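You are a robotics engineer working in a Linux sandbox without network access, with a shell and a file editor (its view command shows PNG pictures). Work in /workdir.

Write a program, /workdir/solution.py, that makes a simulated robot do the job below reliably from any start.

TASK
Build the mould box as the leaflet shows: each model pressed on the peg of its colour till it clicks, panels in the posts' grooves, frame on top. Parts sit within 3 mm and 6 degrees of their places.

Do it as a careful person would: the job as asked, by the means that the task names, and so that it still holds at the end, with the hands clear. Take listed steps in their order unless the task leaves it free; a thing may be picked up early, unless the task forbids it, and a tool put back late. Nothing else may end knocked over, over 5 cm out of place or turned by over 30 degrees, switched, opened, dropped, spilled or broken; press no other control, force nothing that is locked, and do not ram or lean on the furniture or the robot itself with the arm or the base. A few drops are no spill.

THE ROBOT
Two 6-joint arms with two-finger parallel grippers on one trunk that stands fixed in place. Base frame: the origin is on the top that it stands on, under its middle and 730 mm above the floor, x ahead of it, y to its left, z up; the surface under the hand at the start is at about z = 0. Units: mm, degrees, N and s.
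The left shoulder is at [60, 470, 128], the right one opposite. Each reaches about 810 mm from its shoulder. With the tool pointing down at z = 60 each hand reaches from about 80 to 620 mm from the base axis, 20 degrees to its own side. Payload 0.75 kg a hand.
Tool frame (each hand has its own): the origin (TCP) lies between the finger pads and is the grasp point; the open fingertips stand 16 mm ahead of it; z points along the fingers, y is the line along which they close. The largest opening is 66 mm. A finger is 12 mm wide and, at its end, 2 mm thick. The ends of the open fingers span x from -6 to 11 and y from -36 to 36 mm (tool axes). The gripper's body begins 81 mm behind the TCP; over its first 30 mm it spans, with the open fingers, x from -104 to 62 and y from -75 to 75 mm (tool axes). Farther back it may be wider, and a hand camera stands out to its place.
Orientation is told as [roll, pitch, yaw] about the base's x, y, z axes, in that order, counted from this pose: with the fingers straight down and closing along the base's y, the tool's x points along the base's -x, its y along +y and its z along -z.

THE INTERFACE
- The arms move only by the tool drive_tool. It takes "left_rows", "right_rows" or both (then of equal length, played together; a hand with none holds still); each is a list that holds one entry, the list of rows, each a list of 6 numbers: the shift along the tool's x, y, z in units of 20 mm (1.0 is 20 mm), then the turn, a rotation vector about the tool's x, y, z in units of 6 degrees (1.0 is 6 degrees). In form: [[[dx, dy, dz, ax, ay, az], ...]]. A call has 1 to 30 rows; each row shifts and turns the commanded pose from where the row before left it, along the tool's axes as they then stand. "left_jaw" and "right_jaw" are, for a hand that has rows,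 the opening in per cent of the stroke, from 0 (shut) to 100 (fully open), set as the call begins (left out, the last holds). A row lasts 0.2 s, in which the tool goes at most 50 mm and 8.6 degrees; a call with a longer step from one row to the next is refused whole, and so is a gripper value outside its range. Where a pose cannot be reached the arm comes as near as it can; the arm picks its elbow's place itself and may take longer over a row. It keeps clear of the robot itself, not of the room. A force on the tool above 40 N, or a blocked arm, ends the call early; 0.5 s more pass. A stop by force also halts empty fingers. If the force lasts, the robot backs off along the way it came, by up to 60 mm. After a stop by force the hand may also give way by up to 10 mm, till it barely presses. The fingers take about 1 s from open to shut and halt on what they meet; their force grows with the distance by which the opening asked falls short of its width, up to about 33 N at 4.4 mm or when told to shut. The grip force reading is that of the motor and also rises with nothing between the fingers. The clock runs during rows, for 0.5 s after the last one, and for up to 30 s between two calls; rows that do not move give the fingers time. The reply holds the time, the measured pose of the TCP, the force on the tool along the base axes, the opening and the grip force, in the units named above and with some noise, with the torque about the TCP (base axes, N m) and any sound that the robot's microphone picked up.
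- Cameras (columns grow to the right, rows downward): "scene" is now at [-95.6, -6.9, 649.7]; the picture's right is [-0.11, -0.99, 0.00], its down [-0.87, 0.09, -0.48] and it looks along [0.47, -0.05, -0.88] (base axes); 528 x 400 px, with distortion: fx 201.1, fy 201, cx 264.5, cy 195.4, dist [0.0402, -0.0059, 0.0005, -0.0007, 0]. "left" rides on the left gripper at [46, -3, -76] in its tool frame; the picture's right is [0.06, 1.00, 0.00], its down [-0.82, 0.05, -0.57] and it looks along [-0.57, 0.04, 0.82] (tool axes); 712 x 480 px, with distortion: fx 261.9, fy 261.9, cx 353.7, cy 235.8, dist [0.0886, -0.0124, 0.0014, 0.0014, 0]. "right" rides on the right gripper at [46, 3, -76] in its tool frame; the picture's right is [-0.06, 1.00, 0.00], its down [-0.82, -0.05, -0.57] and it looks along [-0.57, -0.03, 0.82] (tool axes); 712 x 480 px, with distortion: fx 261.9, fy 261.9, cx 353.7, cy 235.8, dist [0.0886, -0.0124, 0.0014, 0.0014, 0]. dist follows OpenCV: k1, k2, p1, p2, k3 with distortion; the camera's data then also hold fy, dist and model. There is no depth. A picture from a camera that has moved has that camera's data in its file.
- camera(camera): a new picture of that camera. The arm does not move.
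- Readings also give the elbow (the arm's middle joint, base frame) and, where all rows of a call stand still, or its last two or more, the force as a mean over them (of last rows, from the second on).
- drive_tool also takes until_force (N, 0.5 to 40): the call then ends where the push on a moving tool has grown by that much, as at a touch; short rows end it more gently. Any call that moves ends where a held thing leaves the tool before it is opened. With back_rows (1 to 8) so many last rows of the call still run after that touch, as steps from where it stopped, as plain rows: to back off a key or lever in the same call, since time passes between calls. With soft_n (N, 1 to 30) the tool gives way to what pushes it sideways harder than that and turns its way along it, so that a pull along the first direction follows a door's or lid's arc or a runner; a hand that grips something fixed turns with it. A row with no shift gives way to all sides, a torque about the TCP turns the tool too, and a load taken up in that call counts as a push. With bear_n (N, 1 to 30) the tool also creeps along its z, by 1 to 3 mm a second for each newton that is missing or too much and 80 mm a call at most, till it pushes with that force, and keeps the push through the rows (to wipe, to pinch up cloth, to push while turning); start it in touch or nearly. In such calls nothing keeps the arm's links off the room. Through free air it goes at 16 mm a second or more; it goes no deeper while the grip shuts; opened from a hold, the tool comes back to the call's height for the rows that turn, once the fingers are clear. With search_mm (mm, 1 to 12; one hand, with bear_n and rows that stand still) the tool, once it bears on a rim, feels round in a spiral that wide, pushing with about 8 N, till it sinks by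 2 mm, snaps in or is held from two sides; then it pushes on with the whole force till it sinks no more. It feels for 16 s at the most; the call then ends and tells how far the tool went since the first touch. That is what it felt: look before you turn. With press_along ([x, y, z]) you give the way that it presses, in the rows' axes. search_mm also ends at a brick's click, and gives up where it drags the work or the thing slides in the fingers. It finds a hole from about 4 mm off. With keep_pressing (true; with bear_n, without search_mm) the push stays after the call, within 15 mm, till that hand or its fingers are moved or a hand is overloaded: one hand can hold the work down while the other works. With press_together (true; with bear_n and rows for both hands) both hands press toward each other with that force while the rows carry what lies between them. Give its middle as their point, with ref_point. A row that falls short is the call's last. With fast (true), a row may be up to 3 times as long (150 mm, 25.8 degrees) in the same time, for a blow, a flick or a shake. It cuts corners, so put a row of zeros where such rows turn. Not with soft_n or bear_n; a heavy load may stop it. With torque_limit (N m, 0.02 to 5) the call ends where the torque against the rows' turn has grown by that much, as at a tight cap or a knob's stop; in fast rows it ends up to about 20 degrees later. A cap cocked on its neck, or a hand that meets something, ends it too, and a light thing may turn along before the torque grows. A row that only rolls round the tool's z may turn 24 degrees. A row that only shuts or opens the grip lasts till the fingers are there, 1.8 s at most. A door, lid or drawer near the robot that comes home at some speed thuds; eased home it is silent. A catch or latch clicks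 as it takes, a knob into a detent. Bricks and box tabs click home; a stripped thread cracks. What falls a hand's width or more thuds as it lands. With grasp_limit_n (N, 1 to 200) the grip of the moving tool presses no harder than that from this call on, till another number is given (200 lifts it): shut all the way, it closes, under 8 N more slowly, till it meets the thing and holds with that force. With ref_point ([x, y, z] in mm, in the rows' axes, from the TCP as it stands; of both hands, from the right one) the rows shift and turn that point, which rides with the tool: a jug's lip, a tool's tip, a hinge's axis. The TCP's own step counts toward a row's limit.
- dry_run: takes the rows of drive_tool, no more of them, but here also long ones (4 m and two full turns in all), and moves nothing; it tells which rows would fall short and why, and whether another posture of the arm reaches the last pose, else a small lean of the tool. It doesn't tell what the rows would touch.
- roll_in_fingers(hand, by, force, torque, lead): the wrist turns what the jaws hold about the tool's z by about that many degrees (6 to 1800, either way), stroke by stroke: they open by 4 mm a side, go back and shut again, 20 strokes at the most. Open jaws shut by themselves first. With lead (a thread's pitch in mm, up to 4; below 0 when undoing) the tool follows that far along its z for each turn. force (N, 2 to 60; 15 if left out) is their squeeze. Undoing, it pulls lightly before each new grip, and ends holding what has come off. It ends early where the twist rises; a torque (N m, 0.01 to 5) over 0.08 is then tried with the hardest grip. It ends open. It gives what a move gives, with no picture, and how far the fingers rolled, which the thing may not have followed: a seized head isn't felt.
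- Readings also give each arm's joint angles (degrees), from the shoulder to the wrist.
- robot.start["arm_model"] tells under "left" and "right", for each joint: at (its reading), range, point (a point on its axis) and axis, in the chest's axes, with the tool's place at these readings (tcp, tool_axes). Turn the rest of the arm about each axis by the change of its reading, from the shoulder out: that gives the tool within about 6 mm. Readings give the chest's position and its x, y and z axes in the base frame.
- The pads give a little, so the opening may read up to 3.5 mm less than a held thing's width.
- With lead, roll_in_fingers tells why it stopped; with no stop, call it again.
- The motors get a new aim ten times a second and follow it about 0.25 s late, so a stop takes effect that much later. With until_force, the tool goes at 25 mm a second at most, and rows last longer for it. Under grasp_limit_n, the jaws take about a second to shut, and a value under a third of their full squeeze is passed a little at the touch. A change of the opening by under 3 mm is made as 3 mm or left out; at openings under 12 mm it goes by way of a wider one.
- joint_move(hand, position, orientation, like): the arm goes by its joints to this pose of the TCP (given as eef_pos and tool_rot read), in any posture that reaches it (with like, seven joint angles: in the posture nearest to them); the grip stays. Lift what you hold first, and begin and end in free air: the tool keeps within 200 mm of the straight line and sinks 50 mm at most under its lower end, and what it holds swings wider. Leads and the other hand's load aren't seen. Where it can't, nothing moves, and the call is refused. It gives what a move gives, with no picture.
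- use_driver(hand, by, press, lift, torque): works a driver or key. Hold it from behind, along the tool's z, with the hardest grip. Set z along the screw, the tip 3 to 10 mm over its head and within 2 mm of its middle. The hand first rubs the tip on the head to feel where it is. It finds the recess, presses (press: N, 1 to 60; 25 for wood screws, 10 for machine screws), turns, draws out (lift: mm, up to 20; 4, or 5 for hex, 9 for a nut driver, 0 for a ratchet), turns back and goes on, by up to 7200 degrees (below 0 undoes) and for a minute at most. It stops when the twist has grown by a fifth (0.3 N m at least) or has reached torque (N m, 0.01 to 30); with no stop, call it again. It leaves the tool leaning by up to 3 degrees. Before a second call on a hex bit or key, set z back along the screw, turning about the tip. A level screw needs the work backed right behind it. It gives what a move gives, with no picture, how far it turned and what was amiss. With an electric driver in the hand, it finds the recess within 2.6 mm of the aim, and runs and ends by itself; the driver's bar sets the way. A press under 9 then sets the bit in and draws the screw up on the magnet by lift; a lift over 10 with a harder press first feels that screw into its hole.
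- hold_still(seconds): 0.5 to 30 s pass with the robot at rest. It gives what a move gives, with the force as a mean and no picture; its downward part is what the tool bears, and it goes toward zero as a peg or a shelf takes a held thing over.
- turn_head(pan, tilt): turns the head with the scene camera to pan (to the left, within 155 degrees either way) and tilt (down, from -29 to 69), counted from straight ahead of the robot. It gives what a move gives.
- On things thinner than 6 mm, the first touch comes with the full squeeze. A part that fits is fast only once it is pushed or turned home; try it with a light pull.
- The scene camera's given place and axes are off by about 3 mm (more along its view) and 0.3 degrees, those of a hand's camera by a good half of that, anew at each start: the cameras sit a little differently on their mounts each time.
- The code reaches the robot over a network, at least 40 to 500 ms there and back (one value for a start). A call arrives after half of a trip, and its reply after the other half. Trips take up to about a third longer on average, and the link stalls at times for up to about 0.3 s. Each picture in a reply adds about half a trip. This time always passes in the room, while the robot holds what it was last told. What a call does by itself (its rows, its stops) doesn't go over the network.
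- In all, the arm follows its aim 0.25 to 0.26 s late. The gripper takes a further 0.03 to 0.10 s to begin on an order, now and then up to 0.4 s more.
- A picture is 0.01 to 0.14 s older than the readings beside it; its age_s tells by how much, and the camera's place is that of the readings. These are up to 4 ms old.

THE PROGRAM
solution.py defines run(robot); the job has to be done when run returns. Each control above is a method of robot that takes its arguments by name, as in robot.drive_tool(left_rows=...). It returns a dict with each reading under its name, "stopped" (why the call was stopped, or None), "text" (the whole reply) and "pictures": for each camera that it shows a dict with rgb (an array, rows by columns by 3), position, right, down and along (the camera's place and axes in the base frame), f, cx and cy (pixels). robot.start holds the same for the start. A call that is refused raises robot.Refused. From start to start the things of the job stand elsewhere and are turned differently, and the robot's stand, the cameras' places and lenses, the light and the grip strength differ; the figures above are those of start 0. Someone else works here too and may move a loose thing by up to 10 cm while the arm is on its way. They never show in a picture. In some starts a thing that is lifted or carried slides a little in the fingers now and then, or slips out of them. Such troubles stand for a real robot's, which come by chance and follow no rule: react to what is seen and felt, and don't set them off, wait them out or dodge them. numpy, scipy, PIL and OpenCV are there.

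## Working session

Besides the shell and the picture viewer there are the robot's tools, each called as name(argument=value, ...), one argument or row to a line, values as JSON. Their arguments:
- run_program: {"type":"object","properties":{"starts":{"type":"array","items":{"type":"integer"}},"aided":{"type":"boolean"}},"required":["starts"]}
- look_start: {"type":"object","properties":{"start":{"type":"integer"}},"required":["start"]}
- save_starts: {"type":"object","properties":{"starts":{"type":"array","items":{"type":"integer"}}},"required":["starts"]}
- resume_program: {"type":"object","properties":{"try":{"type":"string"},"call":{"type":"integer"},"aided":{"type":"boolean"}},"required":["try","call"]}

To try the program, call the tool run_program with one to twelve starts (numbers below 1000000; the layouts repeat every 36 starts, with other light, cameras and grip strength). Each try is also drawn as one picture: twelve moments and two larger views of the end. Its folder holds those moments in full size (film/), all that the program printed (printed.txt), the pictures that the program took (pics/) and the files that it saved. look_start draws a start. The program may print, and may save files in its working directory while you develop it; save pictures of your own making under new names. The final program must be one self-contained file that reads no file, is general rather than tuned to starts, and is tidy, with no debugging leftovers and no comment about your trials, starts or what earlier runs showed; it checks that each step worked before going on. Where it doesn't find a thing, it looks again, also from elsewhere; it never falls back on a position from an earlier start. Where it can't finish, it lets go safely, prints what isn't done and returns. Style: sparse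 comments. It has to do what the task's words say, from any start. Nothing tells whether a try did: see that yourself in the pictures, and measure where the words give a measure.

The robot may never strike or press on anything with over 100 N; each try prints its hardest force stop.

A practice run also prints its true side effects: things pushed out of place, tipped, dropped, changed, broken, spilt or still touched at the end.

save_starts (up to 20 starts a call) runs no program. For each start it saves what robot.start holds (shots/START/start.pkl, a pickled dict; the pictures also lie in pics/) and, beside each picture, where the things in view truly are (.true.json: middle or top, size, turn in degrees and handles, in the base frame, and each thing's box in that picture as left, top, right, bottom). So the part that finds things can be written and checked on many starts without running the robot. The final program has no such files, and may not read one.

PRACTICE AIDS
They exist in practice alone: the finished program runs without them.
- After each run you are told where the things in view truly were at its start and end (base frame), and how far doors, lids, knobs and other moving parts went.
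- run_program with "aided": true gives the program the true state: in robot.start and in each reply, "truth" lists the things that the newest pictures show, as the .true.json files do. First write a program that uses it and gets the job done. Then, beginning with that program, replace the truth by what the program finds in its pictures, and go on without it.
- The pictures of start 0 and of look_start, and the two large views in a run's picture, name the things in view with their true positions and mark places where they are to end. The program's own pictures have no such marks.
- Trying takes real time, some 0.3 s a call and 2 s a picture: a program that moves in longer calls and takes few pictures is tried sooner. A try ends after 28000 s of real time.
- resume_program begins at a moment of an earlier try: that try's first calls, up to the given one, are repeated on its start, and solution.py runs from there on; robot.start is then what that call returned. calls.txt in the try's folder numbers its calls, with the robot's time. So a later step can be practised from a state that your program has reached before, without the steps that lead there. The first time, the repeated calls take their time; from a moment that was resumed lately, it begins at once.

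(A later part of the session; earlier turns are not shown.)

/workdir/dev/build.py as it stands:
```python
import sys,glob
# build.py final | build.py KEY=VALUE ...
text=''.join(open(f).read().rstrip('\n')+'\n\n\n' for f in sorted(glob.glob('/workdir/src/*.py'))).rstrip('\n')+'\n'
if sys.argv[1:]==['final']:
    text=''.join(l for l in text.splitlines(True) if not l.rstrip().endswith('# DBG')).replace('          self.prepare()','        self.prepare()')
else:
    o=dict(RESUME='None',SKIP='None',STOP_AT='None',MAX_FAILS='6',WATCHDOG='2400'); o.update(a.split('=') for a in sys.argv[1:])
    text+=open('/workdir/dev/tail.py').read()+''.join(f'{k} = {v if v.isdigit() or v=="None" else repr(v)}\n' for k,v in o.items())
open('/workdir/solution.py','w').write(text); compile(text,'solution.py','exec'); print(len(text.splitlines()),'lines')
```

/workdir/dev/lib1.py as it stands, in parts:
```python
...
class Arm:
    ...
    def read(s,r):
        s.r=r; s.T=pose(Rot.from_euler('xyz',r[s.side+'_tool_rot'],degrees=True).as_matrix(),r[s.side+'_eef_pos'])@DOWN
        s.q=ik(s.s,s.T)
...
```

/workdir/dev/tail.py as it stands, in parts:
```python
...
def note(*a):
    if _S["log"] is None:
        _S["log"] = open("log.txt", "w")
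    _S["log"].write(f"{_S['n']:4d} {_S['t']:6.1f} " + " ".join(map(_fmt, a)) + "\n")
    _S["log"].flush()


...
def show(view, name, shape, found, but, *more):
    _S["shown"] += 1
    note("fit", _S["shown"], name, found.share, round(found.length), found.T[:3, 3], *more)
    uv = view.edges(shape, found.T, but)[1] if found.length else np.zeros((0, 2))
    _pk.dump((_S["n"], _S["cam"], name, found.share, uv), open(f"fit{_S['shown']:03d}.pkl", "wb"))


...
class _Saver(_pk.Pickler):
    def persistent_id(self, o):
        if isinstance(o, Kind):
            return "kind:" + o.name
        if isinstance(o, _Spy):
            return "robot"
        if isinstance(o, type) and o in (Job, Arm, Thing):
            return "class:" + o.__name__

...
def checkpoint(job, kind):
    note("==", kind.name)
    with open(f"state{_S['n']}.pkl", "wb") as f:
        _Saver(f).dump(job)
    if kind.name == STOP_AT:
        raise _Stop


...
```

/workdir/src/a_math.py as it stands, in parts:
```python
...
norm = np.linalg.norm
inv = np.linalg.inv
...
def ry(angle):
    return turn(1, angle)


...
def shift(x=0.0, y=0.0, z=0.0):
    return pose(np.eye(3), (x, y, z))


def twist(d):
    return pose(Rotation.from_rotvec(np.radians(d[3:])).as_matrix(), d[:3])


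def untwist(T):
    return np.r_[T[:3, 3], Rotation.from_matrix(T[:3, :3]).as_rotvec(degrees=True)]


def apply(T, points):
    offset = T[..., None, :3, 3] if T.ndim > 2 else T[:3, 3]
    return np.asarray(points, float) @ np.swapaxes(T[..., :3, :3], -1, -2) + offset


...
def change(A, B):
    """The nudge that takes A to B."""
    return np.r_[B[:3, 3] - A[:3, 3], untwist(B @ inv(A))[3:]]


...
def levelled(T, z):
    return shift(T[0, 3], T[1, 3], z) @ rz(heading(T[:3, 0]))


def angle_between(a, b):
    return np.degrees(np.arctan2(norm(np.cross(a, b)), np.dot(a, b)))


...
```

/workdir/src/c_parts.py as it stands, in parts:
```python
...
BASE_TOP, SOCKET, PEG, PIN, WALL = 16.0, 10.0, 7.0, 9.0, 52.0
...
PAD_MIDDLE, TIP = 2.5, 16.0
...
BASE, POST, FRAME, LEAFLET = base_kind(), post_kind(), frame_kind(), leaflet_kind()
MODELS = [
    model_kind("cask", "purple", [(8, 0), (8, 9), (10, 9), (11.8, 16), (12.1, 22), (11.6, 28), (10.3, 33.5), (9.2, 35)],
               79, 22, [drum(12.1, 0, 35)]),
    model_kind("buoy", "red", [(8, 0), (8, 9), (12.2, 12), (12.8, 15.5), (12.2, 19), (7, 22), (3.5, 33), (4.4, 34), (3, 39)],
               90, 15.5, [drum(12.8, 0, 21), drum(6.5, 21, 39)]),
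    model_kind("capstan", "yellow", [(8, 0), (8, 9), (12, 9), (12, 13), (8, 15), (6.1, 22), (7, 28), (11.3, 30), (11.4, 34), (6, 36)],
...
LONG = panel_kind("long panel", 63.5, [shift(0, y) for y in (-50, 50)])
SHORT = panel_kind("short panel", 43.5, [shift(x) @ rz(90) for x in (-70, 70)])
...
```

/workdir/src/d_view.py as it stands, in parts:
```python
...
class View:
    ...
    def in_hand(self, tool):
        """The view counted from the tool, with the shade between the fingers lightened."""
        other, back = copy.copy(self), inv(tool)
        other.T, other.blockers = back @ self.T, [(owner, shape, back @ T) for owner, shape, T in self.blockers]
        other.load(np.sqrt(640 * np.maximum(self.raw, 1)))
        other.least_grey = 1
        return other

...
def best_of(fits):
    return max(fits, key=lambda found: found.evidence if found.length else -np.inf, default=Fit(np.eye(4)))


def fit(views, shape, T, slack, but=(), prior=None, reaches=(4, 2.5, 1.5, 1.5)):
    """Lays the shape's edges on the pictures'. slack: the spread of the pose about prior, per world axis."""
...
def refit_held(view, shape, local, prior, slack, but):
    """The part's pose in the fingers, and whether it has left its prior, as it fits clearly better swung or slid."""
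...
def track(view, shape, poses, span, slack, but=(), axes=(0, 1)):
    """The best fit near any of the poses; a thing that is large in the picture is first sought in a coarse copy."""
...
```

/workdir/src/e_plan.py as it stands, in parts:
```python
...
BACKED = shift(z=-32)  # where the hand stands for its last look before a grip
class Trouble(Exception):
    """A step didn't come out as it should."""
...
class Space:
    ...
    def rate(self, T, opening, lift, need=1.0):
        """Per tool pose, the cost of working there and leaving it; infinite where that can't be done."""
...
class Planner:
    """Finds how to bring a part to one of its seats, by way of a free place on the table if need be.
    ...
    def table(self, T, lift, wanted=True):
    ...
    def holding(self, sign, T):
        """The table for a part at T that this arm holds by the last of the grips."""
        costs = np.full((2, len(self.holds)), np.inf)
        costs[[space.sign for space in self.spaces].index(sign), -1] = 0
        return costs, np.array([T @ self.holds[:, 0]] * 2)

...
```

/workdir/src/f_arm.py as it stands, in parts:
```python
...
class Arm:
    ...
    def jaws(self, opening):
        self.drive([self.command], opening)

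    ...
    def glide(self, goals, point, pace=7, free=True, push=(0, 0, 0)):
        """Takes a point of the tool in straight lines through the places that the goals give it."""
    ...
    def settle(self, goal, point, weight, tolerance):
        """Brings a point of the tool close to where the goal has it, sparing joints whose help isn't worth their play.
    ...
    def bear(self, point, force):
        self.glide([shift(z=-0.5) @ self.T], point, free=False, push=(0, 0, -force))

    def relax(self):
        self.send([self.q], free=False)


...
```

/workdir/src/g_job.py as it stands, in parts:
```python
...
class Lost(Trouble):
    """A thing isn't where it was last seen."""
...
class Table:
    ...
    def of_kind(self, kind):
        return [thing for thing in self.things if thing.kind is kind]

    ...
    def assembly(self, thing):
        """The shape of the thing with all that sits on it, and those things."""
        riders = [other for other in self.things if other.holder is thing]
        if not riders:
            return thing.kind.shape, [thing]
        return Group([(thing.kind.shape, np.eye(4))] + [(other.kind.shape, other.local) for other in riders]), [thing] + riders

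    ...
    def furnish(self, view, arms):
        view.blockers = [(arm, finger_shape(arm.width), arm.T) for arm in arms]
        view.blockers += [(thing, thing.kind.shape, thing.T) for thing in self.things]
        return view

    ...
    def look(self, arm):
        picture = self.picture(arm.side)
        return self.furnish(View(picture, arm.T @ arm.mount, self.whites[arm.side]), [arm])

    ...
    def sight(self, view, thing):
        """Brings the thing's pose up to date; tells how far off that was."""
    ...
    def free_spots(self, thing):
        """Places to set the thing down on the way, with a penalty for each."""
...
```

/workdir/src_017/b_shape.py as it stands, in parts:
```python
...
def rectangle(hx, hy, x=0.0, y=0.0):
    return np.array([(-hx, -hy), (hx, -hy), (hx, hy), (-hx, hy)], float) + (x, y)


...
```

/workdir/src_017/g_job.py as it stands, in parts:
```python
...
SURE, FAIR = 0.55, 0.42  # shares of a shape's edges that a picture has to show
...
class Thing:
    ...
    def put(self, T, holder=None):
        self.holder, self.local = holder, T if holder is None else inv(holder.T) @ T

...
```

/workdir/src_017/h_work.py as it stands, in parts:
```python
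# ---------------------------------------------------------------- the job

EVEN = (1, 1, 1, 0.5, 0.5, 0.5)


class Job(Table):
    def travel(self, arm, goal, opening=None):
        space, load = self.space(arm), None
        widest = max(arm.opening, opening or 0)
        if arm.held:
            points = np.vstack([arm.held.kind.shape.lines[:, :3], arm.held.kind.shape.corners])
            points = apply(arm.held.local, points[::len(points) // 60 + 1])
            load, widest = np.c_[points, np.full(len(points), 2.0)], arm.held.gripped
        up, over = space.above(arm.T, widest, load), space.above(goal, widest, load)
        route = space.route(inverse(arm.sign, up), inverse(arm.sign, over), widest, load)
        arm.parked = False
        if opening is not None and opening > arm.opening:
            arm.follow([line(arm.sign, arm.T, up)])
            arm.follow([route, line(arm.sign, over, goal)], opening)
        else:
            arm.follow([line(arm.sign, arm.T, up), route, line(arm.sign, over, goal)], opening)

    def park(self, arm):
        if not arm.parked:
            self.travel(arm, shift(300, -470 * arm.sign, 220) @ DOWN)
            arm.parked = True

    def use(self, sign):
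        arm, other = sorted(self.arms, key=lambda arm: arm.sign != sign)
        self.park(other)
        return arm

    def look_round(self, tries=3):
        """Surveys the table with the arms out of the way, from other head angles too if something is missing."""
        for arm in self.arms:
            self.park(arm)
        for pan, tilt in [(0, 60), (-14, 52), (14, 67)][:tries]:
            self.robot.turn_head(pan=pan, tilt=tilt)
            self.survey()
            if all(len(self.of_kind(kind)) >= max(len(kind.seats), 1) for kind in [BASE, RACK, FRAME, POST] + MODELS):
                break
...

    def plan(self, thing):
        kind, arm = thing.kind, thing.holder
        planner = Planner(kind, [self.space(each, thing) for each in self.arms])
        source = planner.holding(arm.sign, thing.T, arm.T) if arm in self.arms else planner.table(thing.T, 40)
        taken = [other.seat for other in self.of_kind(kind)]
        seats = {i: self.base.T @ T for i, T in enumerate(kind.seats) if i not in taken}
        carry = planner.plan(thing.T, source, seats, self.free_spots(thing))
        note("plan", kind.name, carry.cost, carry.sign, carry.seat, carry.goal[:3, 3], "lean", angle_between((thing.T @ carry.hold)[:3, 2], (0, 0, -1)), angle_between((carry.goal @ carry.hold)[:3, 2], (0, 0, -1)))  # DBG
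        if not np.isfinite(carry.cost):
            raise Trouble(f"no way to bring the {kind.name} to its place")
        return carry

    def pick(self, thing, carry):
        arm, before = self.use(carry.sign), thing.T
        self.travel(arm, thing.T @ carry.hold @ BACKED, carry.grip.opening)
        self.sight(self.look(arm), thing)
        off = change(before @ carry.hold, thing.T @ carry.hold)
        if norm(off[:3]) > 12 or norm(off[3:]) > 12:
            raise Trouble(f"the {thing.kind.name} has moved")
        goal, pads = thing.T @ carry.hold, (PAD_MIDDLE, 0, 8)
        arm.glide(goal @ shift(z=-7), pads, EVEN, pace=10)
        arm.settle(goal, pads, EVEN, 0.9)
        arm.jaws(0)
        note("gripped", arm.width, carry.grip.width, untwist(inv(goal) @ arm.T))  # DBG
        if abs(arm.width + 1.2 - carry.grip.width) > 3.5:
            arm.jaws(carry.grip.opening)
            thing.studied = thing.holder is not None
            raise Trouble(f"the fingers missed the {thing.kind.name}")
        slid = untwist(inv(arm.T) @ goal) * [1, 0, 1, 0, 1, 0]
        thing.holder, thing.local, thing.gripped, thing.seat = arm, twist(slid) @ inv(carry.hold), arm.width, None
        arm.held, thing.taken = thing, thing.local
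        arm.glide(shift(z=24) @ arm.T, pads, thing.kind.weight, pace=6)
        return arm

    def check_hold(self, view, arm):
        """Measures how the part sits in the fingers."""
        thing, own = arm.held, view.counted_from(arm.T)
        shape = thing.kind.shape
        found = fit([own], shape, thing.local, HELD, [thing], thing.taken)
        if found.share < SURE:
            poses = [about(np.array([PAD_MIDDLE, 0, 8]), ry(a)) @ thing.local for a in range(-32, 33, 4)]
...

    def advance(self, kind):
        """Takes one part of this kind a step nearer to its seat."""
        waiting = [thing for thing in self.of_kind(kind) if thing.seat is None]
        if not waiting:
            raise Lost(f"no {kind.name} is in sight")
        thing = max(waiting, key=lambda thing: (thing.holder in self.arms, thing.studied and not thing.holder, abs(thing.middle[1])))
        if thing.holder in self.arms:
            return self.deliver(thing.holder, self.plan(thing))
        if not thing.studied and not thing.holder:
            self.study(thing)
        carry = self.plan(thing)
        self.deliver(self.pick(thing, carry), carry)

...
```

```bash
cd /workdir && python3 - <<'EOF'
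s=open('src/h_work.py').read()
head=s[:s.index("    def plan(self, thing):")]
head=head.replace("# ---------------------------------------------------------------- the job","# ---------------------------------------------------------------- looking, taking and carrying").replace("class Job(Table):","class Bench(Table):")
head=head.replace("EVEN = (1, 1, 1, 0.5, 0.5, 0.5)\n","EVEN = (1, 1, 1, 0.5, 0.5, 0.5)\nPADS = (PAD_MIDDLE, 0, 8)\n")
rest='''    def plan(self, thing):
        kind, arm, grips = thing.kind, thing.holder, list(thing.kind.grips)
        if arm in self.arms:
            grips.append(copy.copy(thing.grip))
            grips[-1].T = inv(thing.local)
        planner = Planner(kind, [self.space(each, thing) for each in self.arms], grips)
        source = planner.holding(arm.sign, thing.T) if arm in self.arms else planner.table(thing.T, 40)
        taken = [other.seat for other in self.of_kind(kind)]
        seats = {i: self.base.T @ T for i, T in enumerate(kind.seats) if i not in taken}
        carry = planner.plan(thing.T, source, seats, self.free_spots(thing))
        note("plan", kind.name, carry.cost, carry.sign, carry.seat, carry.goal[:3, 3], "lean", angle_between((thing.T @ carry.hold)[:3, 2], (0, 0, -1)), angle_between((carry.goal @ carry.hold)[:3, 2], (0, 0, -1)))  # DBG
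        if not np.isfinite(carry.cost):
            raise Trouble(f"no way to bring the {kind.name} to its place")
        return carry

    def pick(self, thing, carry):
        arm, before, kind = self.use(carry.sign), thing.T, thing.kind
        self.travel(arm, before @ carry.hold @ BACKED, carry.grip.opening)
        view = self.look(arm)
        if norm(self.sight(view, thing)[:3]) < 5 and kind in MODELS:
            thing.put(fit([view], kind.shape, thing.T, (1, 1, 0.8, 0.6, 0.6, 2), [thing], before).T, thing.holder)
        goal = thing.T @ carry.hold
        off = change(before @ carry.hold, goal)
        if norm(off[:3]) > 12 or norm(off[3:]) > 12:
            raise Trouble(f"the {kind.name} has moved")
        arm.glide([goal @ shift(z=-7)], PADS, pace=10)
        arm.settle(goal, PADS, EVEN, 0.9)
        arm.jaws(0)
        note("gripped", arm.width, carry.grip.width, untwist(inv(goal) @ arm.T))  # DBG
        if abs(arm.width + 1.2 - carry.grip.width) > 3.5:
            arm.jaws(carry.grip.opening)
            thing.studied = thing.holder is not None
            raise Trouble(f"the fingers missed the {kind.name}")
        slid = untwist(inv(arm.T) @ goal) * [1, 0, 1, 0, 1, 0]
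        thing.holder, thing.local, thing.gripped, thing.grip = arm, twist(slid) @ inv(carry.hold), arm.width, carry.grip
        arm.held, thing.taken, thing.seat = thing, thing.local, None
        arm.glide([shift(z=24) @ arm.T], PADS, pace=6)
        return arm

    def check_hold(self, view, arm):
        """Measures how the part sits in the fingers; tells by how many degrees it has swung."""
        thing, own = arm.held, view.in_hand(arm.T)
        slack = (0.5, 1, 0.5, 1, 0.5, 1) if thing.kind in (LONG, SHORT) else (1.5, 1, 1, 1, 2, 1)
        found, slid = refit_held(own, thing.kind.shape, thing.local, thing.taken, slack, [thing])
        swung = untwist(found.T @ inv(thing.local))[4]
        show(own, "held " + thing.kind.name, thing.kind.shape, found, [thing], apply(found.T, thing.kind.shape.middle) - apply(thing.local, thing.kind.shape.middle), untwist(found.T @ inv(thing.local))[3:], "SLID" * slid)  # DBG
        if found.share > 0.2:
            thing.local, thing.taken = found.T, found.T if slid else thing.taken
        self.furnish(view, [arm])
        return swung

    def lead(self, arm, poses, **how):
        """Takes the held part through the poses."""
        local = arm.held.local
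        arm.glide([T @ inv(local) for T in poses], local[:3, 3], **how)

    def bring(self, arm, T, tolerance=1.0):
        local = arm.held.local
        arm.settle(T @ inv(local), local[:3, 3], arm.held.kind.weight, tolerance)

    def let_go(self, arm, T, holder=None):
        thing, arm.held = arm.held, None
        thing.put(T, holder)
        arm.relax()
        arm.jaws(min(thing.gripped + 14, 66))
        arm.glide([shift(z=34) @ arm.T], PADS, pace=9)

    def set_down(self, arm, goal):
        thing = arm.held
        self.travel(arm, shift(z=22) @ goal @ inv(thing.local))
        self.check_hold(self.look(arm), arm)
        self.bring(arm, shift(z=5) @ goal)
        self.lead(arm, [shift(z=-3) @ goal], pace=2.5, free=False)
        note("set down", change(goal, thing.T), arm.force)  # DBG
        self.let_go(arm, goal)
        self.sight(self.look(arm), thing)
'''
open('src/h_work.py','w').write(head+rest)
open('src/i_job.py','w').write('''# ---------------------------------------------------------------- the job

def on_corner(corner, inset, z, tilt):
    """A post leaning over one corner of its foot, with that corner so far inside the socket's."""
    across = np.array([*corner, 0.0])
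    return shift(*(11.5 - inset) * across[:2], z) @ twist(np.r_[0, 0, 0, np.cross((0, 0, tilt), across) / norm(across)]) @ shift(*-11 * across)


def on_end(half, beyond, y, z, drop):
    """A panel with its end at half lower by drop than the other, and so far beyond its place."""
    return shift(half + np.sign(half) * beyond, y, z) @ ry(np.degrees(np.arcsin(drop / 2 / half))) @ shift(-half)


class Job(Bench):
    def see_base(self, view):
        """The base's pose as this picture has it, which also takes up what the calibration leaves."""
        base, slack = self.base, (4, 4, 1.5, 0.5, 0.5, 1.5)
        shape, but = self.assembly(base)
        found = best_of([fit([view], shape, base.T, slack, but), track(view, shape, [base.T], 8, slack, but)])
        show(view, "base", shape, found, but, change(base.T, found.T))  # DBG
        if found.share < FAIR:
            raise Lost("the base isn't where it was")
        base.put(levelled(found.T, BASE_TOP))
        return found.T

    def see_seat(self, arm, place):
        view = self.look(arm)
        self.check_hold(view, arm)
        return self.see_base(view) @ place

    def handiest(self, arm, options, poses_of):
        """The options that the arm can carry out, the easiest first."""
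        space, thing = self.space(arm), arm.held
        costs = [space.rate(np.array(poses_of(option)) @ inv(thing.local), thing.grip.width, 0).max() for option in options]
        note("handiest", np.array(costs))  # DBG
        return [options[i] for i in np.argsort(costs) if np.isfinite(costs[i])]

    def enter_straight(self, arm, seat, attempt):
        """Straight down, a little aside on each further attempt; the tips of pegs and pins lead the part in."""
        a, r = 2.4 * attempt, 0.6 * attempt ** 0.5
        aim = shift(r * np.cos(a), r * np.sin(a)) @ seat
        self.bring(arm, shift(z=arm.held.kind.entry + 4) @ aim, 0.9)
        note("hover", change(seat, arm.held.T))  # DBG
        self.lead(arm, [shift(z=-1) @ aim], pace=3, free=False)

    def enter_socket(self, arm, seat, attempt):
        """A post dips one corner into the socket, slides into the socket's corner and rights itself there."""
        corners = self.handiest(arm, list(rectangle(1, 1)), lambda corner: [seat @ on_corner(corner, 0, 4, 10)])
        if not corners or attempt > 3:
            return self.enter_straight(arm, seat, attempt)
        corner = corners[attempt % min(len(corners), 2)]
        self.bring(arm, seat @ on_corner(corner, 2.5, SOCKET + 4, 10), 1.2)
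        note("hover", corner, change(seat @ on_corner(corner, 2.5, SOCKET + 4, 10), arm.held.T))  # DBG
        self.lead(arm, [seat @ on_corner(corner, 2.5, SOCKET - 5.4, 10)], pace=3, free=False)
        note("dipped", apply(inv(seat) @ arm.held.T, [*11 * corner, 0]) * [*corner, 1], arm.force)  # DBG
        self.lead(arm, [seat @ on_corner(corner, -1.2, SOCKET - 6, 10)], pace=1.5, free=False, push=seat[:3, :2] @ corner * 0.55)
        note("cornered", apply(inv(seat) @ arm.held.T, [*11 * corner, 0]) * [*corner, 1], arm.force)  # DBG
        self.lead(arm, [seat @ on_corner(corner, 0, SOCKET - 7.5, 3), shift(z=-2) @ seat], pace=2, free=False)

    def enter_grooves(self, arm, seat, attempt):
        """A panel finds each groove from the side, where the posts give way, before it goes down."""
        thing = arm.held
        halves = [thing.kind.shape.high[0], thing.kind.shape.low[0]]
        halves = self.handiest(arm, halves, lambda half: [seat @ on_end(half, 0, 0, 45, 21)]) or halves
        half = halves[attempt % len(halves)]
        self.lead(arm, [seat @ on_end(half, -9, 0, 62, 21)])
        self.bring(arm, seat @ on_end(half, -9, 0, 45, 21), 1.2)
        note("hover", half, change(seat @ on_end(half, -9, 0, 45, 21), thing.T))  # DBG
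        sweep = [(-2.5, 0, 45, 21), (-2, 2.5, 45, 21), (-1, -2.5, 45, 21), (1, 0, 45, 21), (6.5, 0, 46, 10), (7, 0, 45, 0)]
        self.lead(arm, [seat @ on_end(half, *step) for step in sweep], pace=2.5, free=False)
        note("levelled", change(seat, thing.T), arm.force)  # DBG
        sweep = [(1, 0, 45, 0), (0.5, 2.5, 45, 0), (0, -2.5, 44, 0), (0, 0, 43, 0), (0, 0, 33, 0)]
        self.lead(arm, [seat @ on_end(half, *step) for step in sweep], pace=2.5, free=False)
        note("centred", change(seat, thing.T), arm.force)  # DBG
        if abs(self.check_hold(self.look(arm), arm)) < 4:
            self.lead(arm, [shift(z=-2) @ seat], pace=5, free=False)

    def press_home(self, arm, seat):
        thing = arm.held
        arm.clicked = False
        for force in (5, 10, 15, 20, 25) if thing.kind in MODELS else (4,):
            if arm.clicked or thing.kind not in MODELS and change(seat, thing.T)[2] < 1.2:
                break
            arm.bear(thing.local[:3, 3], force)
            note("bear", force, change(seat, thing.T), arm.force, arm.clicked)  # DBG

    def insert(self, arm, index):
        thing = arm.held
        kind, place = thing.kind, thing.kind.seats[index]
        enter = {POST: self.enter_socket, LONG: self.enter_grooves, SHORT: self.enter_grooves}.get(kind, self.enter_straight)
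        self.travel(arm, shift(z=kind.entry + 20) @ self.base.T @ place @ inv(thing.local))
        for attempt in range(7):
            checkpoint(self, kind)  # DBG
            seat = self.see_seat(arm, place)
            arm.clicked = False
            enter(arm, seat, attempt)
            note("entered", attempt, change(seat, thing.T), arm.force, arm.clicked)  # DBG
            if change(seat, thing.T)[2] < min(kind.entry - 2, 6) and not arm.clicked:
                self.press_home(arm, seat)
            if arm.clicked or change(seat, thing.T)[2] < 2.8:
                break
            self.lead(arm, [shift(z=kind.entry + 18 - change(seat, thing.T)[2]) @ thing.T], free=False)
        else:
            raise Trouble(f"the {kind.name} won't go into its place")
        thing.seat = index
        self.let_go(arm, self.base.T @ place, self.base)
        view = self.look(arm)
        seat = self.see_base(view) @ place
        found = fit([view], kind.shape, seat, (2, 2, 3, 3, 3, 3), [thing])
        show(view, "seated " + kind.name, kind.shape, found, [thing], change(seat, found.T))  # DBG

    def deliver(self, arm, carry):
        thing = arm.held
        if carry.seat is None:
            return self.set_down(arm, carry.goal)
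        seat = self.base.T @ thing.kind.seats[carry.seat]
        thing.local, thing.taken = (T @ inv(carry.goal) @ seat for T in (thing.local, thing.taken))
        self.insert(arm, carry.seat)

'''+s[s.index("    def advance(self, kind):"):])
t=open('dev/tail.py').read().replace("(Job, Arm, Thing)","(Job, Arm, Thing, Grip)"); open('dev/tail.py','w').write(t)
EOF
python3 dev/build.py MAX_FAILS=4 WATCHDOG=2400 && (time timeout -s INT 550 python3 dev/mock.py 0) 2>&1 | tail -20
```

```text
1757 lines
calls 302 sim 690.9 real 91 cpu 94
post 0.1; post 0.0; post 0.0; post 0.0; short panel 0.2; short panel 0.1; long panel 0.1; long panel 0.0; frame 0.2; buoy 0.3; cask 0.2; capstan 0.1; 
real	1m32.612s
user	1m30.435s
sys	0m3.642s
```

run_program(
  starts=[0,1,2,3,4,5],
  aided=true,
)

```text
start 0: the program ran to its end; ended at 876 s after 368 calls; force stops 0; side effects: none; picture: runs/019_start0/film.png
truly, at the start (base frame, mm): mould base middle [295.0, -51.0, 12.0], turned -107.0 degrees; corner post middle [412.0, 218.0, 36.0], turned -131.0 degrees; corner post middle [104.0, 114.0, 36.0], turned 111.0 degrees; corner post middle [209.0, 325.0, 36.0], turned -107.0 degrees; corner post middle [428.0, 334.0, 36.0], turned -104.0 degrees; short side panel middle [246.0, 246.0, 34.0], turned -115.0 degrees; short side panel middle [278.0, 231.0, 34.0], turned -115.0 degrees; long side panel middle [311.0, 216.0, 34.0], turned -115.0 degrees; long side panel middle [344.0, 201.0, 34.0], turned -115.0 degrees; tie frame middle [349.0, -316.0, 6.0], turned -82.0 degrees; model buoy middle [184.0, -221.0, 13.0], turned 39.0 degrees; model cask middle [149.0, 61.0, 11.0], turned 116.0 degrees; model capstan middle [175.0, -289.0, 12.0], turned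 -34.0 degrees; mould box leaflet middle [555.0, 44.0, 133.0], turned -92.0 degrees; slotted block middle [295.0, 223.0, 11.0], turned -115.0 degrees; silicone tub middle [600.0, -320.0, 65.0], turned -90.0 degrees
truly, at the end (base frame, mm): mould base middle [294.0, -52.0, 12.0], turned -107.0 degrees; corner post middle [225.0, -105.0, 42.0], turned 163.0 degrees; corner post middle [322.0, -133.0, 42.0], turned -107.0 degrees; corner post middle [362.0, 1.0, 42.0], turned -17.0 degrees; corner post middle [266.0, 30.0, 42.0], turned 73.0 degrees; short side panel middle [313.0, 16.0, 42.0], turned 163.0 degrees; short side panel middle [273.0, -119.0, 42.0], turned -17.0 degrees; long side panel middle [246.0, -37.0, 42.0], turned -107.0 degrees; long side panel middle [342.0, -65.0, 42.0], turned -106.0 degrees; tie frame middle [293.0, -51.0, 74.0], turned -107.0 degrees; model buoy middle [304.0, -15.0, 36.0], turned 150.0 degrees; model cask middle [294.0, -52.0, 34.0], turned -95.0 degrees; model capstan middle [283.0, -88.0, 34.0], turned -149.0 degrees; lamp mast middle [285.0, 540.0, 27.0], turned -90.0 degrees; anchor windlass middle [365.0, 535.0, 12.0], turned -104.0 degrees; tug funnel middle [340.0, 610.0, 20.0], turned -90.0 degrees
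calls 368 sim 876.0 real 1039 cpu 73

start 1: the program ran to its end; ended at 1074 s after 447 calls; force stops 0; side effects: none; picture: runs/019_start1/film.png
truly, at the start (base frame, mm): mould base middle [334.0, -52.0, 12.0], turned -141.0 degrees; corner post middle [122.0, -23.0, 36.0], turned 98.0 degrees; corner post middle [281.0, 340.0, 36.0], turned -9.0 degrees; corner post middle [256.0, 284.0, 36.0], turned 139.0 degrees; corner post middle [65.0, 132.0, 36.0], turned 153.0 degrees; short side panel middle [350.0, 207.0, 34.0], turned -111.0 degrees; short side panel middle [383.0, 194.0, 34.0], turned -111.0 degrees; long side panel middle [417.0, 181.0, 34.0], turned -111.0 degrees; long side panel middle [450.0, 168.0, 34.0], turned -111.0 degrees; tie frame middle [402.0, -263.0, 6.0], turned -3.0 degrees; model buoy middle [121.0, -225.0, 13.0], turned -64.0 degrees; model cask middle [315.0, -435.0, 11.0], turned -6.0 degrees; model capstan middle [428.0, -371.0, 12.0], turned 53.0 degrees; slotted block middle [400.0, 188.0, 11.0], turned -111.0 degrees; mould box leaflet middle [614.0, 15.0, 133.0], turned -92.0 degrees; silicone tub middle [650.0, -370.0, 65.0], turned -90.0 degrees
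truly, at the end (base frame, mm): mould base middle [333.0, -52.0, 12.0], turned -142.0 degrees; corner post middle [420.0, -48.0, 42.0], turned -52.0 degrees; corner post middle [357.0, 31.0, 42.0], turned 38.0 degrees; corner post middle [247.0, -56.0, 42.0], turned 128.0 degrees; corner post middle [310.0, -135.0, 42.0], turned -142.0 degrees; short side panel middle [388.0, -9.0, 42.0], turned -52.0 degrees; short side panel middle [279.0, -95.0, 42.0], turned 128.0 degrees; long side panel middle [303.0, -12.0, 42.0], turned -142.0 degrees; long side panel middle [365.0, -91.0, 42.0], turned -141.0 degrees; tie frame middle [334.0, -52.0, 74.0], turned -142.0 degrees; model buoy middle [363.0, -28.0, 36.0], turned -133.0 degrees; model cask middle [333.0, -52.0, 34.0], turned -99.0 degrees; model capstan middle [303.0, -76.0, 34.0], turned 172.0 degrees; lamp mast middle [335.0, 490.0, 27.0], turned -90.0 degrees; tug funnel middle [320.0, 565.0, 20.0], turned -90.0 degrees; wheelhouse roof middle [245.0, 475.0, 9.0], turned -100.0 degrees
the buoy has moved
the frame slipped out of the fingers
calls 447 sim 1074.2 real 1276 cpu 119

start 2: the program ran to its end; ended at 1041 s after 425 calls; force stops 0; side effects: none; picture: runs/019_start2/film.png
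truly, at the start (base frame, mm): mould base middle [319.0, -39.0, 12.0], turned 21.0 degrees; corner post middle [121.0, -42.0, 36.0], turned 79.0 degrees; corner post middle [274.0, 249.0, 36.0], turned 79.0 degrees; corner post middle [159.0, 326.0, 36.0], turned 146.0 degrees; corner post middle [509.0, 257.0, 36.0], turned 18.0 degrees; short side panel middle [326.0, 154.0, 34.0], turned -76.0 degrees; short side panel middle [361.0, 162.0, 34.0], turned -76.0 degrees; long side panel middle [396.0, 170.0, 34.0], turned -76.0 degrees; long side panel middle [431.0, 179.0, 34.0], turned -76.0 degrees; tie frame middle [373.0, -381.0, 6.0], turned -130.0 degrees; model buoy middle [149.0, -314.0, 13.0], turned 145.0 degrees; model cask middle [151.0, -246.0, 11.0], turned -113.0 degrees; model capstan middle [203.0, -374.0, 12.0], turned 154.0 degrees; slotted block middle [379.0, 166.0, 11.0], turned -76.0 degrees; mould box leaflet middle [606.0, -3.0, 133.0], turned -86.0 degrees; silicone tub middle [650.0, -370.0, 65.0], turned -90.0 degrees
truly, at the end (base frame, mm): mould base middle [318.0, -38.0, 12.0], turned 21.0 degrees; corner post middle [402.0, -60.0, 42.0], turned -69.0 degrees; corner post middle [270.0, -110.0, 42.0], turned -159.0 degrees; corner post middle [366.0, 34.0, 42.0], turned 21.0 degrees; corner post middle [235.0, -16.0, 42.0], turned 111.0 degrees; short side panel middle [384.0, -13.0, 42.0], turned -69.0 degrees; short side panel middle [253.0, -63.0, 42.0], turned -69.0 degrees; long side panel middle [336.0, -85.0, 42.0], turned -159.0 degrees; long side panel middle [300.0, 8.0, 42.0], turned 21.0 degrees; tie frame middle [317.0, -38.0, 74.0], turned -159.0 degrees; model buoy middle [283.0, -51.0, 36.0], turned -158.0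 degrees; model cask middle [318.0, -38.0, 34.0], turned -159.0 degrees; model capstan middle [354.0, -25.0, 34.0], turned -20.0 degrees; lamp mast middle [335.0, 490.0, 27.0], turned -90.0 degrees; tug funnel middle [320.0, 565.0, 20.0], turned -90.0 degrees; wheelhouse roof middle [245.0, 475.0, 9.0], turned -100.0 degrees
the right arm can't get there
calls 425 sim 1041.4 real 1262 cpu 106

start 3: the program ran to its end; ended at 155 s after 46 calls; force stops 0; side effects: none; picture: runs/019_start3/film.png
truly, at the start (base frame, mm): mould base middle [326.0, -18.0, 12.0], turned -15.0 degrees; corner post middle [223.0, 230.0, 36.0], turned 135.0 degrees; corner post middle [165.0, -78.0, 36.0], turned 128.0 degrees; corner post middle [150.0, 213.0, 36.0], turned 68.0 degrees; corner post middle [263.0, 293.0, 36.0], turned -28.0 degrees; short side panel middle [302.0, 186.0, 34.0], turned -73.0 degrees; short side panel middle [336.0, 197.0, 34.0], turned -73.0 degrees; long side panel middle [371.0, 208.0, 34.0], turned -73.0 degrees; long side panel middle [405.0, 219.0, 34.0], turned -73.0 degrees; tie frame middle [408.0, -265.0, 6.0], turned -105.0 degrees; model buoy middle [126.0, -183.0, 13.0], turned 117.0 degrees; model cask middle [156.0, -376.0, 11.0], turned 123.0 degrees; model capstan middle [284.0, -275.0, 12.0], turned 91.0 degrees; slotted block middle [354.0, 202.0, 11.0], turned -73.0 degrees; mould box leaflet middle [617.0, 1.0, 133.0], turned -89.0 degrees; silicone tub middle [650.0, -370.0, 65.0], turned -90.0 degrees
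truly, at the end (base frame, mm): mould base middle [326.0, -18.0, 12.0], turned -15.0 degrees; corner post middle [223.0, 230.0, 36.0], turned 135.0 degrees; corner post middle [165.0, -78.0, 36.0], turned 128.0 degrees; corner post middle [150.0, 213.0, 36.0], turned 68.0 degrees; corner post middle [263.0, 293.0, 36.0], turned -28.0 degrees; short side panel middle [302.0, 186.0, 34.0], turned -73.0 degrees; short side panel middle [336.0, 197.0, 34.0], turned -73.0 degrees; long side panel middle [371.0, 208.0, 34.0], turned -73.0 degrees; long side panel middle [405.0, 219.0, 34.0], turned -73.0 degrees; tie frame middle [408.0, -265.0, 6.0], turned -105.0 degrees; model buoy middle [126.0, -183.0, 13.0], turned 117.0 degrees; model cask middle [156.0, -376.0, 11.0], turned 123.0 degrees; model capstan middle [284.0, -275.0, 12.0], turned 91.0 degrees; lamp mast middle [335.0, 490.0, 27.0], turned -90.0 degrees; wheelhouse roof middle [245.0, 475.0, 9.0], turned -100.0 degrees; tug funnel middle [320.0, 565.0, 20.0], turned -90.0 degrees
no way to bring the cask to its place
no way to bring the cask to its place
no way to bring the cask to its place
no way to bring the cask to its place
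stopped early
calls 46 sim 154.5 real 169 cpu 26

start 4: the program ran to its end; ended at 1016 s after 448 calls; force stops 0; side effects: none; picture: runs/019_start4/film.png
truly, at the start (base frame, mm): mould base middle [207.0, -86.0, 12.0], turned -174.0 degrees; corner post middle [286.0, 376.0, 36.0], turned -52.0 degrees; corner post middle [245.0, 303.0, 36.0], turned 85.0 degrees; corner post middle [323.0, 27.0, 36.0], turned 92.0 degrees; corner post middle [105.0, 275.0, 36.0], turned 177.0 degrees; short side panel middle [246.0, 221.0, 34.0], turned -83.0 degrees; short side panel middle [281.0, 225.0, 34.0], turned -83.0 degrees; long side panel middle [317.0, 230.0, 34.0], turned -83.0 degrees; long side panel middle [353.0, 234.0, 34.0], turned -83.0 degrees; tie frame middle [374.0, -353.0, 6.0], turned -95.0 degrees; model buoy middle [15.0, -132.0, 13.0], turned -2.0 degrees; model cask middle [296.0, -213.0, 11.0], turned 85.0 degrees; model capstan middle [355.0, 96.0, 12.0], turned 158.0 degrees; mould box leaflet middle [531.0, -1.0, 133.0], turned -87.0 degrees; slotted block middle [299.0, 228.0, 11.0], turned -83.0 degrees; silicone tub middle [600.0, -320.0, 65.0], turned -90.0 degrees
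truly, at the end (base frame, mm): mould base middle [207.0, -86.0, 12.0], turned -174.0 degrees; corner post middle [271.0, -28.0, 42.0], turned 6.0 degrees; corner post middle [131.0, -43.0, 42.0], turned 96.0 degrees; corner post middle [282.0, -128.0, 42.0], turned -84.0 degrees; corner post middle [143.0, -143.0, 42.0], turned -174.0 degrees; short side panel middle [137.0, -93.0, 42.0], turned -83.0 degrees; short side panel middle [277.0, -78.0, 42.0], turned 96.0 degrees; long side panel middle [212.0, -135.0, 42.0], turned -174.0 degrees; long side panel middle [201.0, -36.0, 42.0], turned -174.0 degrees; tie frame middle [206.0, -86.0, 74.0], turned 6.0 degrees; model buoy middle [245.0, -82.0, 36.0], turned -24.0 degrees; model cask middle [207.0, -86.0, 34.0], turned -173.0 degrees; model capstan middle [169.0, -90.0, 34.0], turned -156.0 degrees; lamp mast middle [285.0, 540.0, 27.0], turned -90.0 degrees; anchor windlass middle [365.0, 535.0, 12.0], turned -104.0 degrees; wheelhouse roof middle [195.0, 525.0, 9.0], turned -100.0 degrees
calls 448 sim 1015.7 real 1264 cpu 95

start 5: the program ran to its end; ended at 593 s after 274 calls; force stops 3, the hardest at 45 N; side effects: mould buoy is still touched; picture: runs/019_start5/film.png
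truly, at the start (base frame, mm): mould base middle [208.0, -80.0, 12.0], turned 73.0 degrees; corner post middle [239.0, 69.0, 36.0], turned 168.0 degrees; corner post middle [27.0, 82.0, 36.0], turned 84.0 degrees; corner post middle [249.0, 321.0, 36.0], turned -59.0 degrees; corner post middle [168.0, 91.0, 36.0], turned -79.0 degrees; short side panel middle [269.0, 172.0, 34.0], turned -90.0 degrees; short side panel middle [305.0, 172.0, 34.0], turned -90.0 degrees; long side panel middle [341.0, 172.0, 34.0], turned -90.0 degrees; long side panel middle [377.0, 172.0, 34.0], turned -90.0 degrees; tie frame middle [291.0, -425.0, 6.0], turned 151.0 degrees; model buoy middle [367.0, -269.0, 13.0], turned 33.0 degrees; model cask middle [145.0, -274.0, 11.0], turned 60.0 degrees; model capstan middle [295.0, -238.0, 12.0], turned -77.0 degrees; slotted block middle [323.0, 172.0, 11.0], turned -90.0 degrees; mould box leaflet middle [549.0, -58.0, 133.0], turned -93.0 degrees; silicone tub middle [600.0, -420.0, 65.0], turned -90.0 degrees
truly, at the end (base frame, mm): mould base middle [208.0, -80.0, 12.0], turned 73.0 degrees; corner post middle [239.0, 69.0, 36.0], turned 168.0 degrees; corner post middle [27.0, 82.0, 36.0], turned 84.0 degrees; corner post middle [249.0, 321.0, 36.0], turned -59.0 degrees; corner post middle [168.0, 91.0, 36.0], turned -79.0 degrees; short side panel middle [269.0, 172.0, 34.0], turned -90.0 degrees; short side panel middle [305.0, 172.0, 34.0], turned -90.0 degrees; long side panel middle [341.0, 172.0, 34.0], turned -90.0 degrees; long side panel middle [377.0, 172.0, 34.0], turned -90.0 degrees; tie frame middle [291.0, -425.0, 6.0], turned 151.0 degrees; model buoy middle [194.0, -110.0, 52.0], turned -122.0 degrees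; model cask middle [208.0, -80.0, 34.0], turned 175.0 degrees; model capstan middle [295.0, -238.0, 12.0], turned -77.0 degrees; tug funnel middle [340.0, 510.0, 20.0], turned -90.0 degrees; tug funnel middle [270.0, 515.0, 20.0], turned -90.0 degrees; lamp mast middle [285.0, 440.0, 27.0], turned -90.0 degrees
the right arm was stopped: stopped in row 5 (right hand): the force on the tool passed its limit at 45 N (the readings are from after the stop); the commanded pose is now the measured one
the right arm was stopped: stopped in row 4 (right hand): the force on the tool passed its limit at 40 N (the readings are from after the stop); the commanded pose is now the measured one
the buoy won't go into its place
the right arm was stopped: stopped in row 6 (right hand): the force on the tool passed its limit at 44 N (the readings are from after the stop); the commanded pose is now the measured one
stopped early
calls 274 sim 592.6 real 726 cpu 77
```

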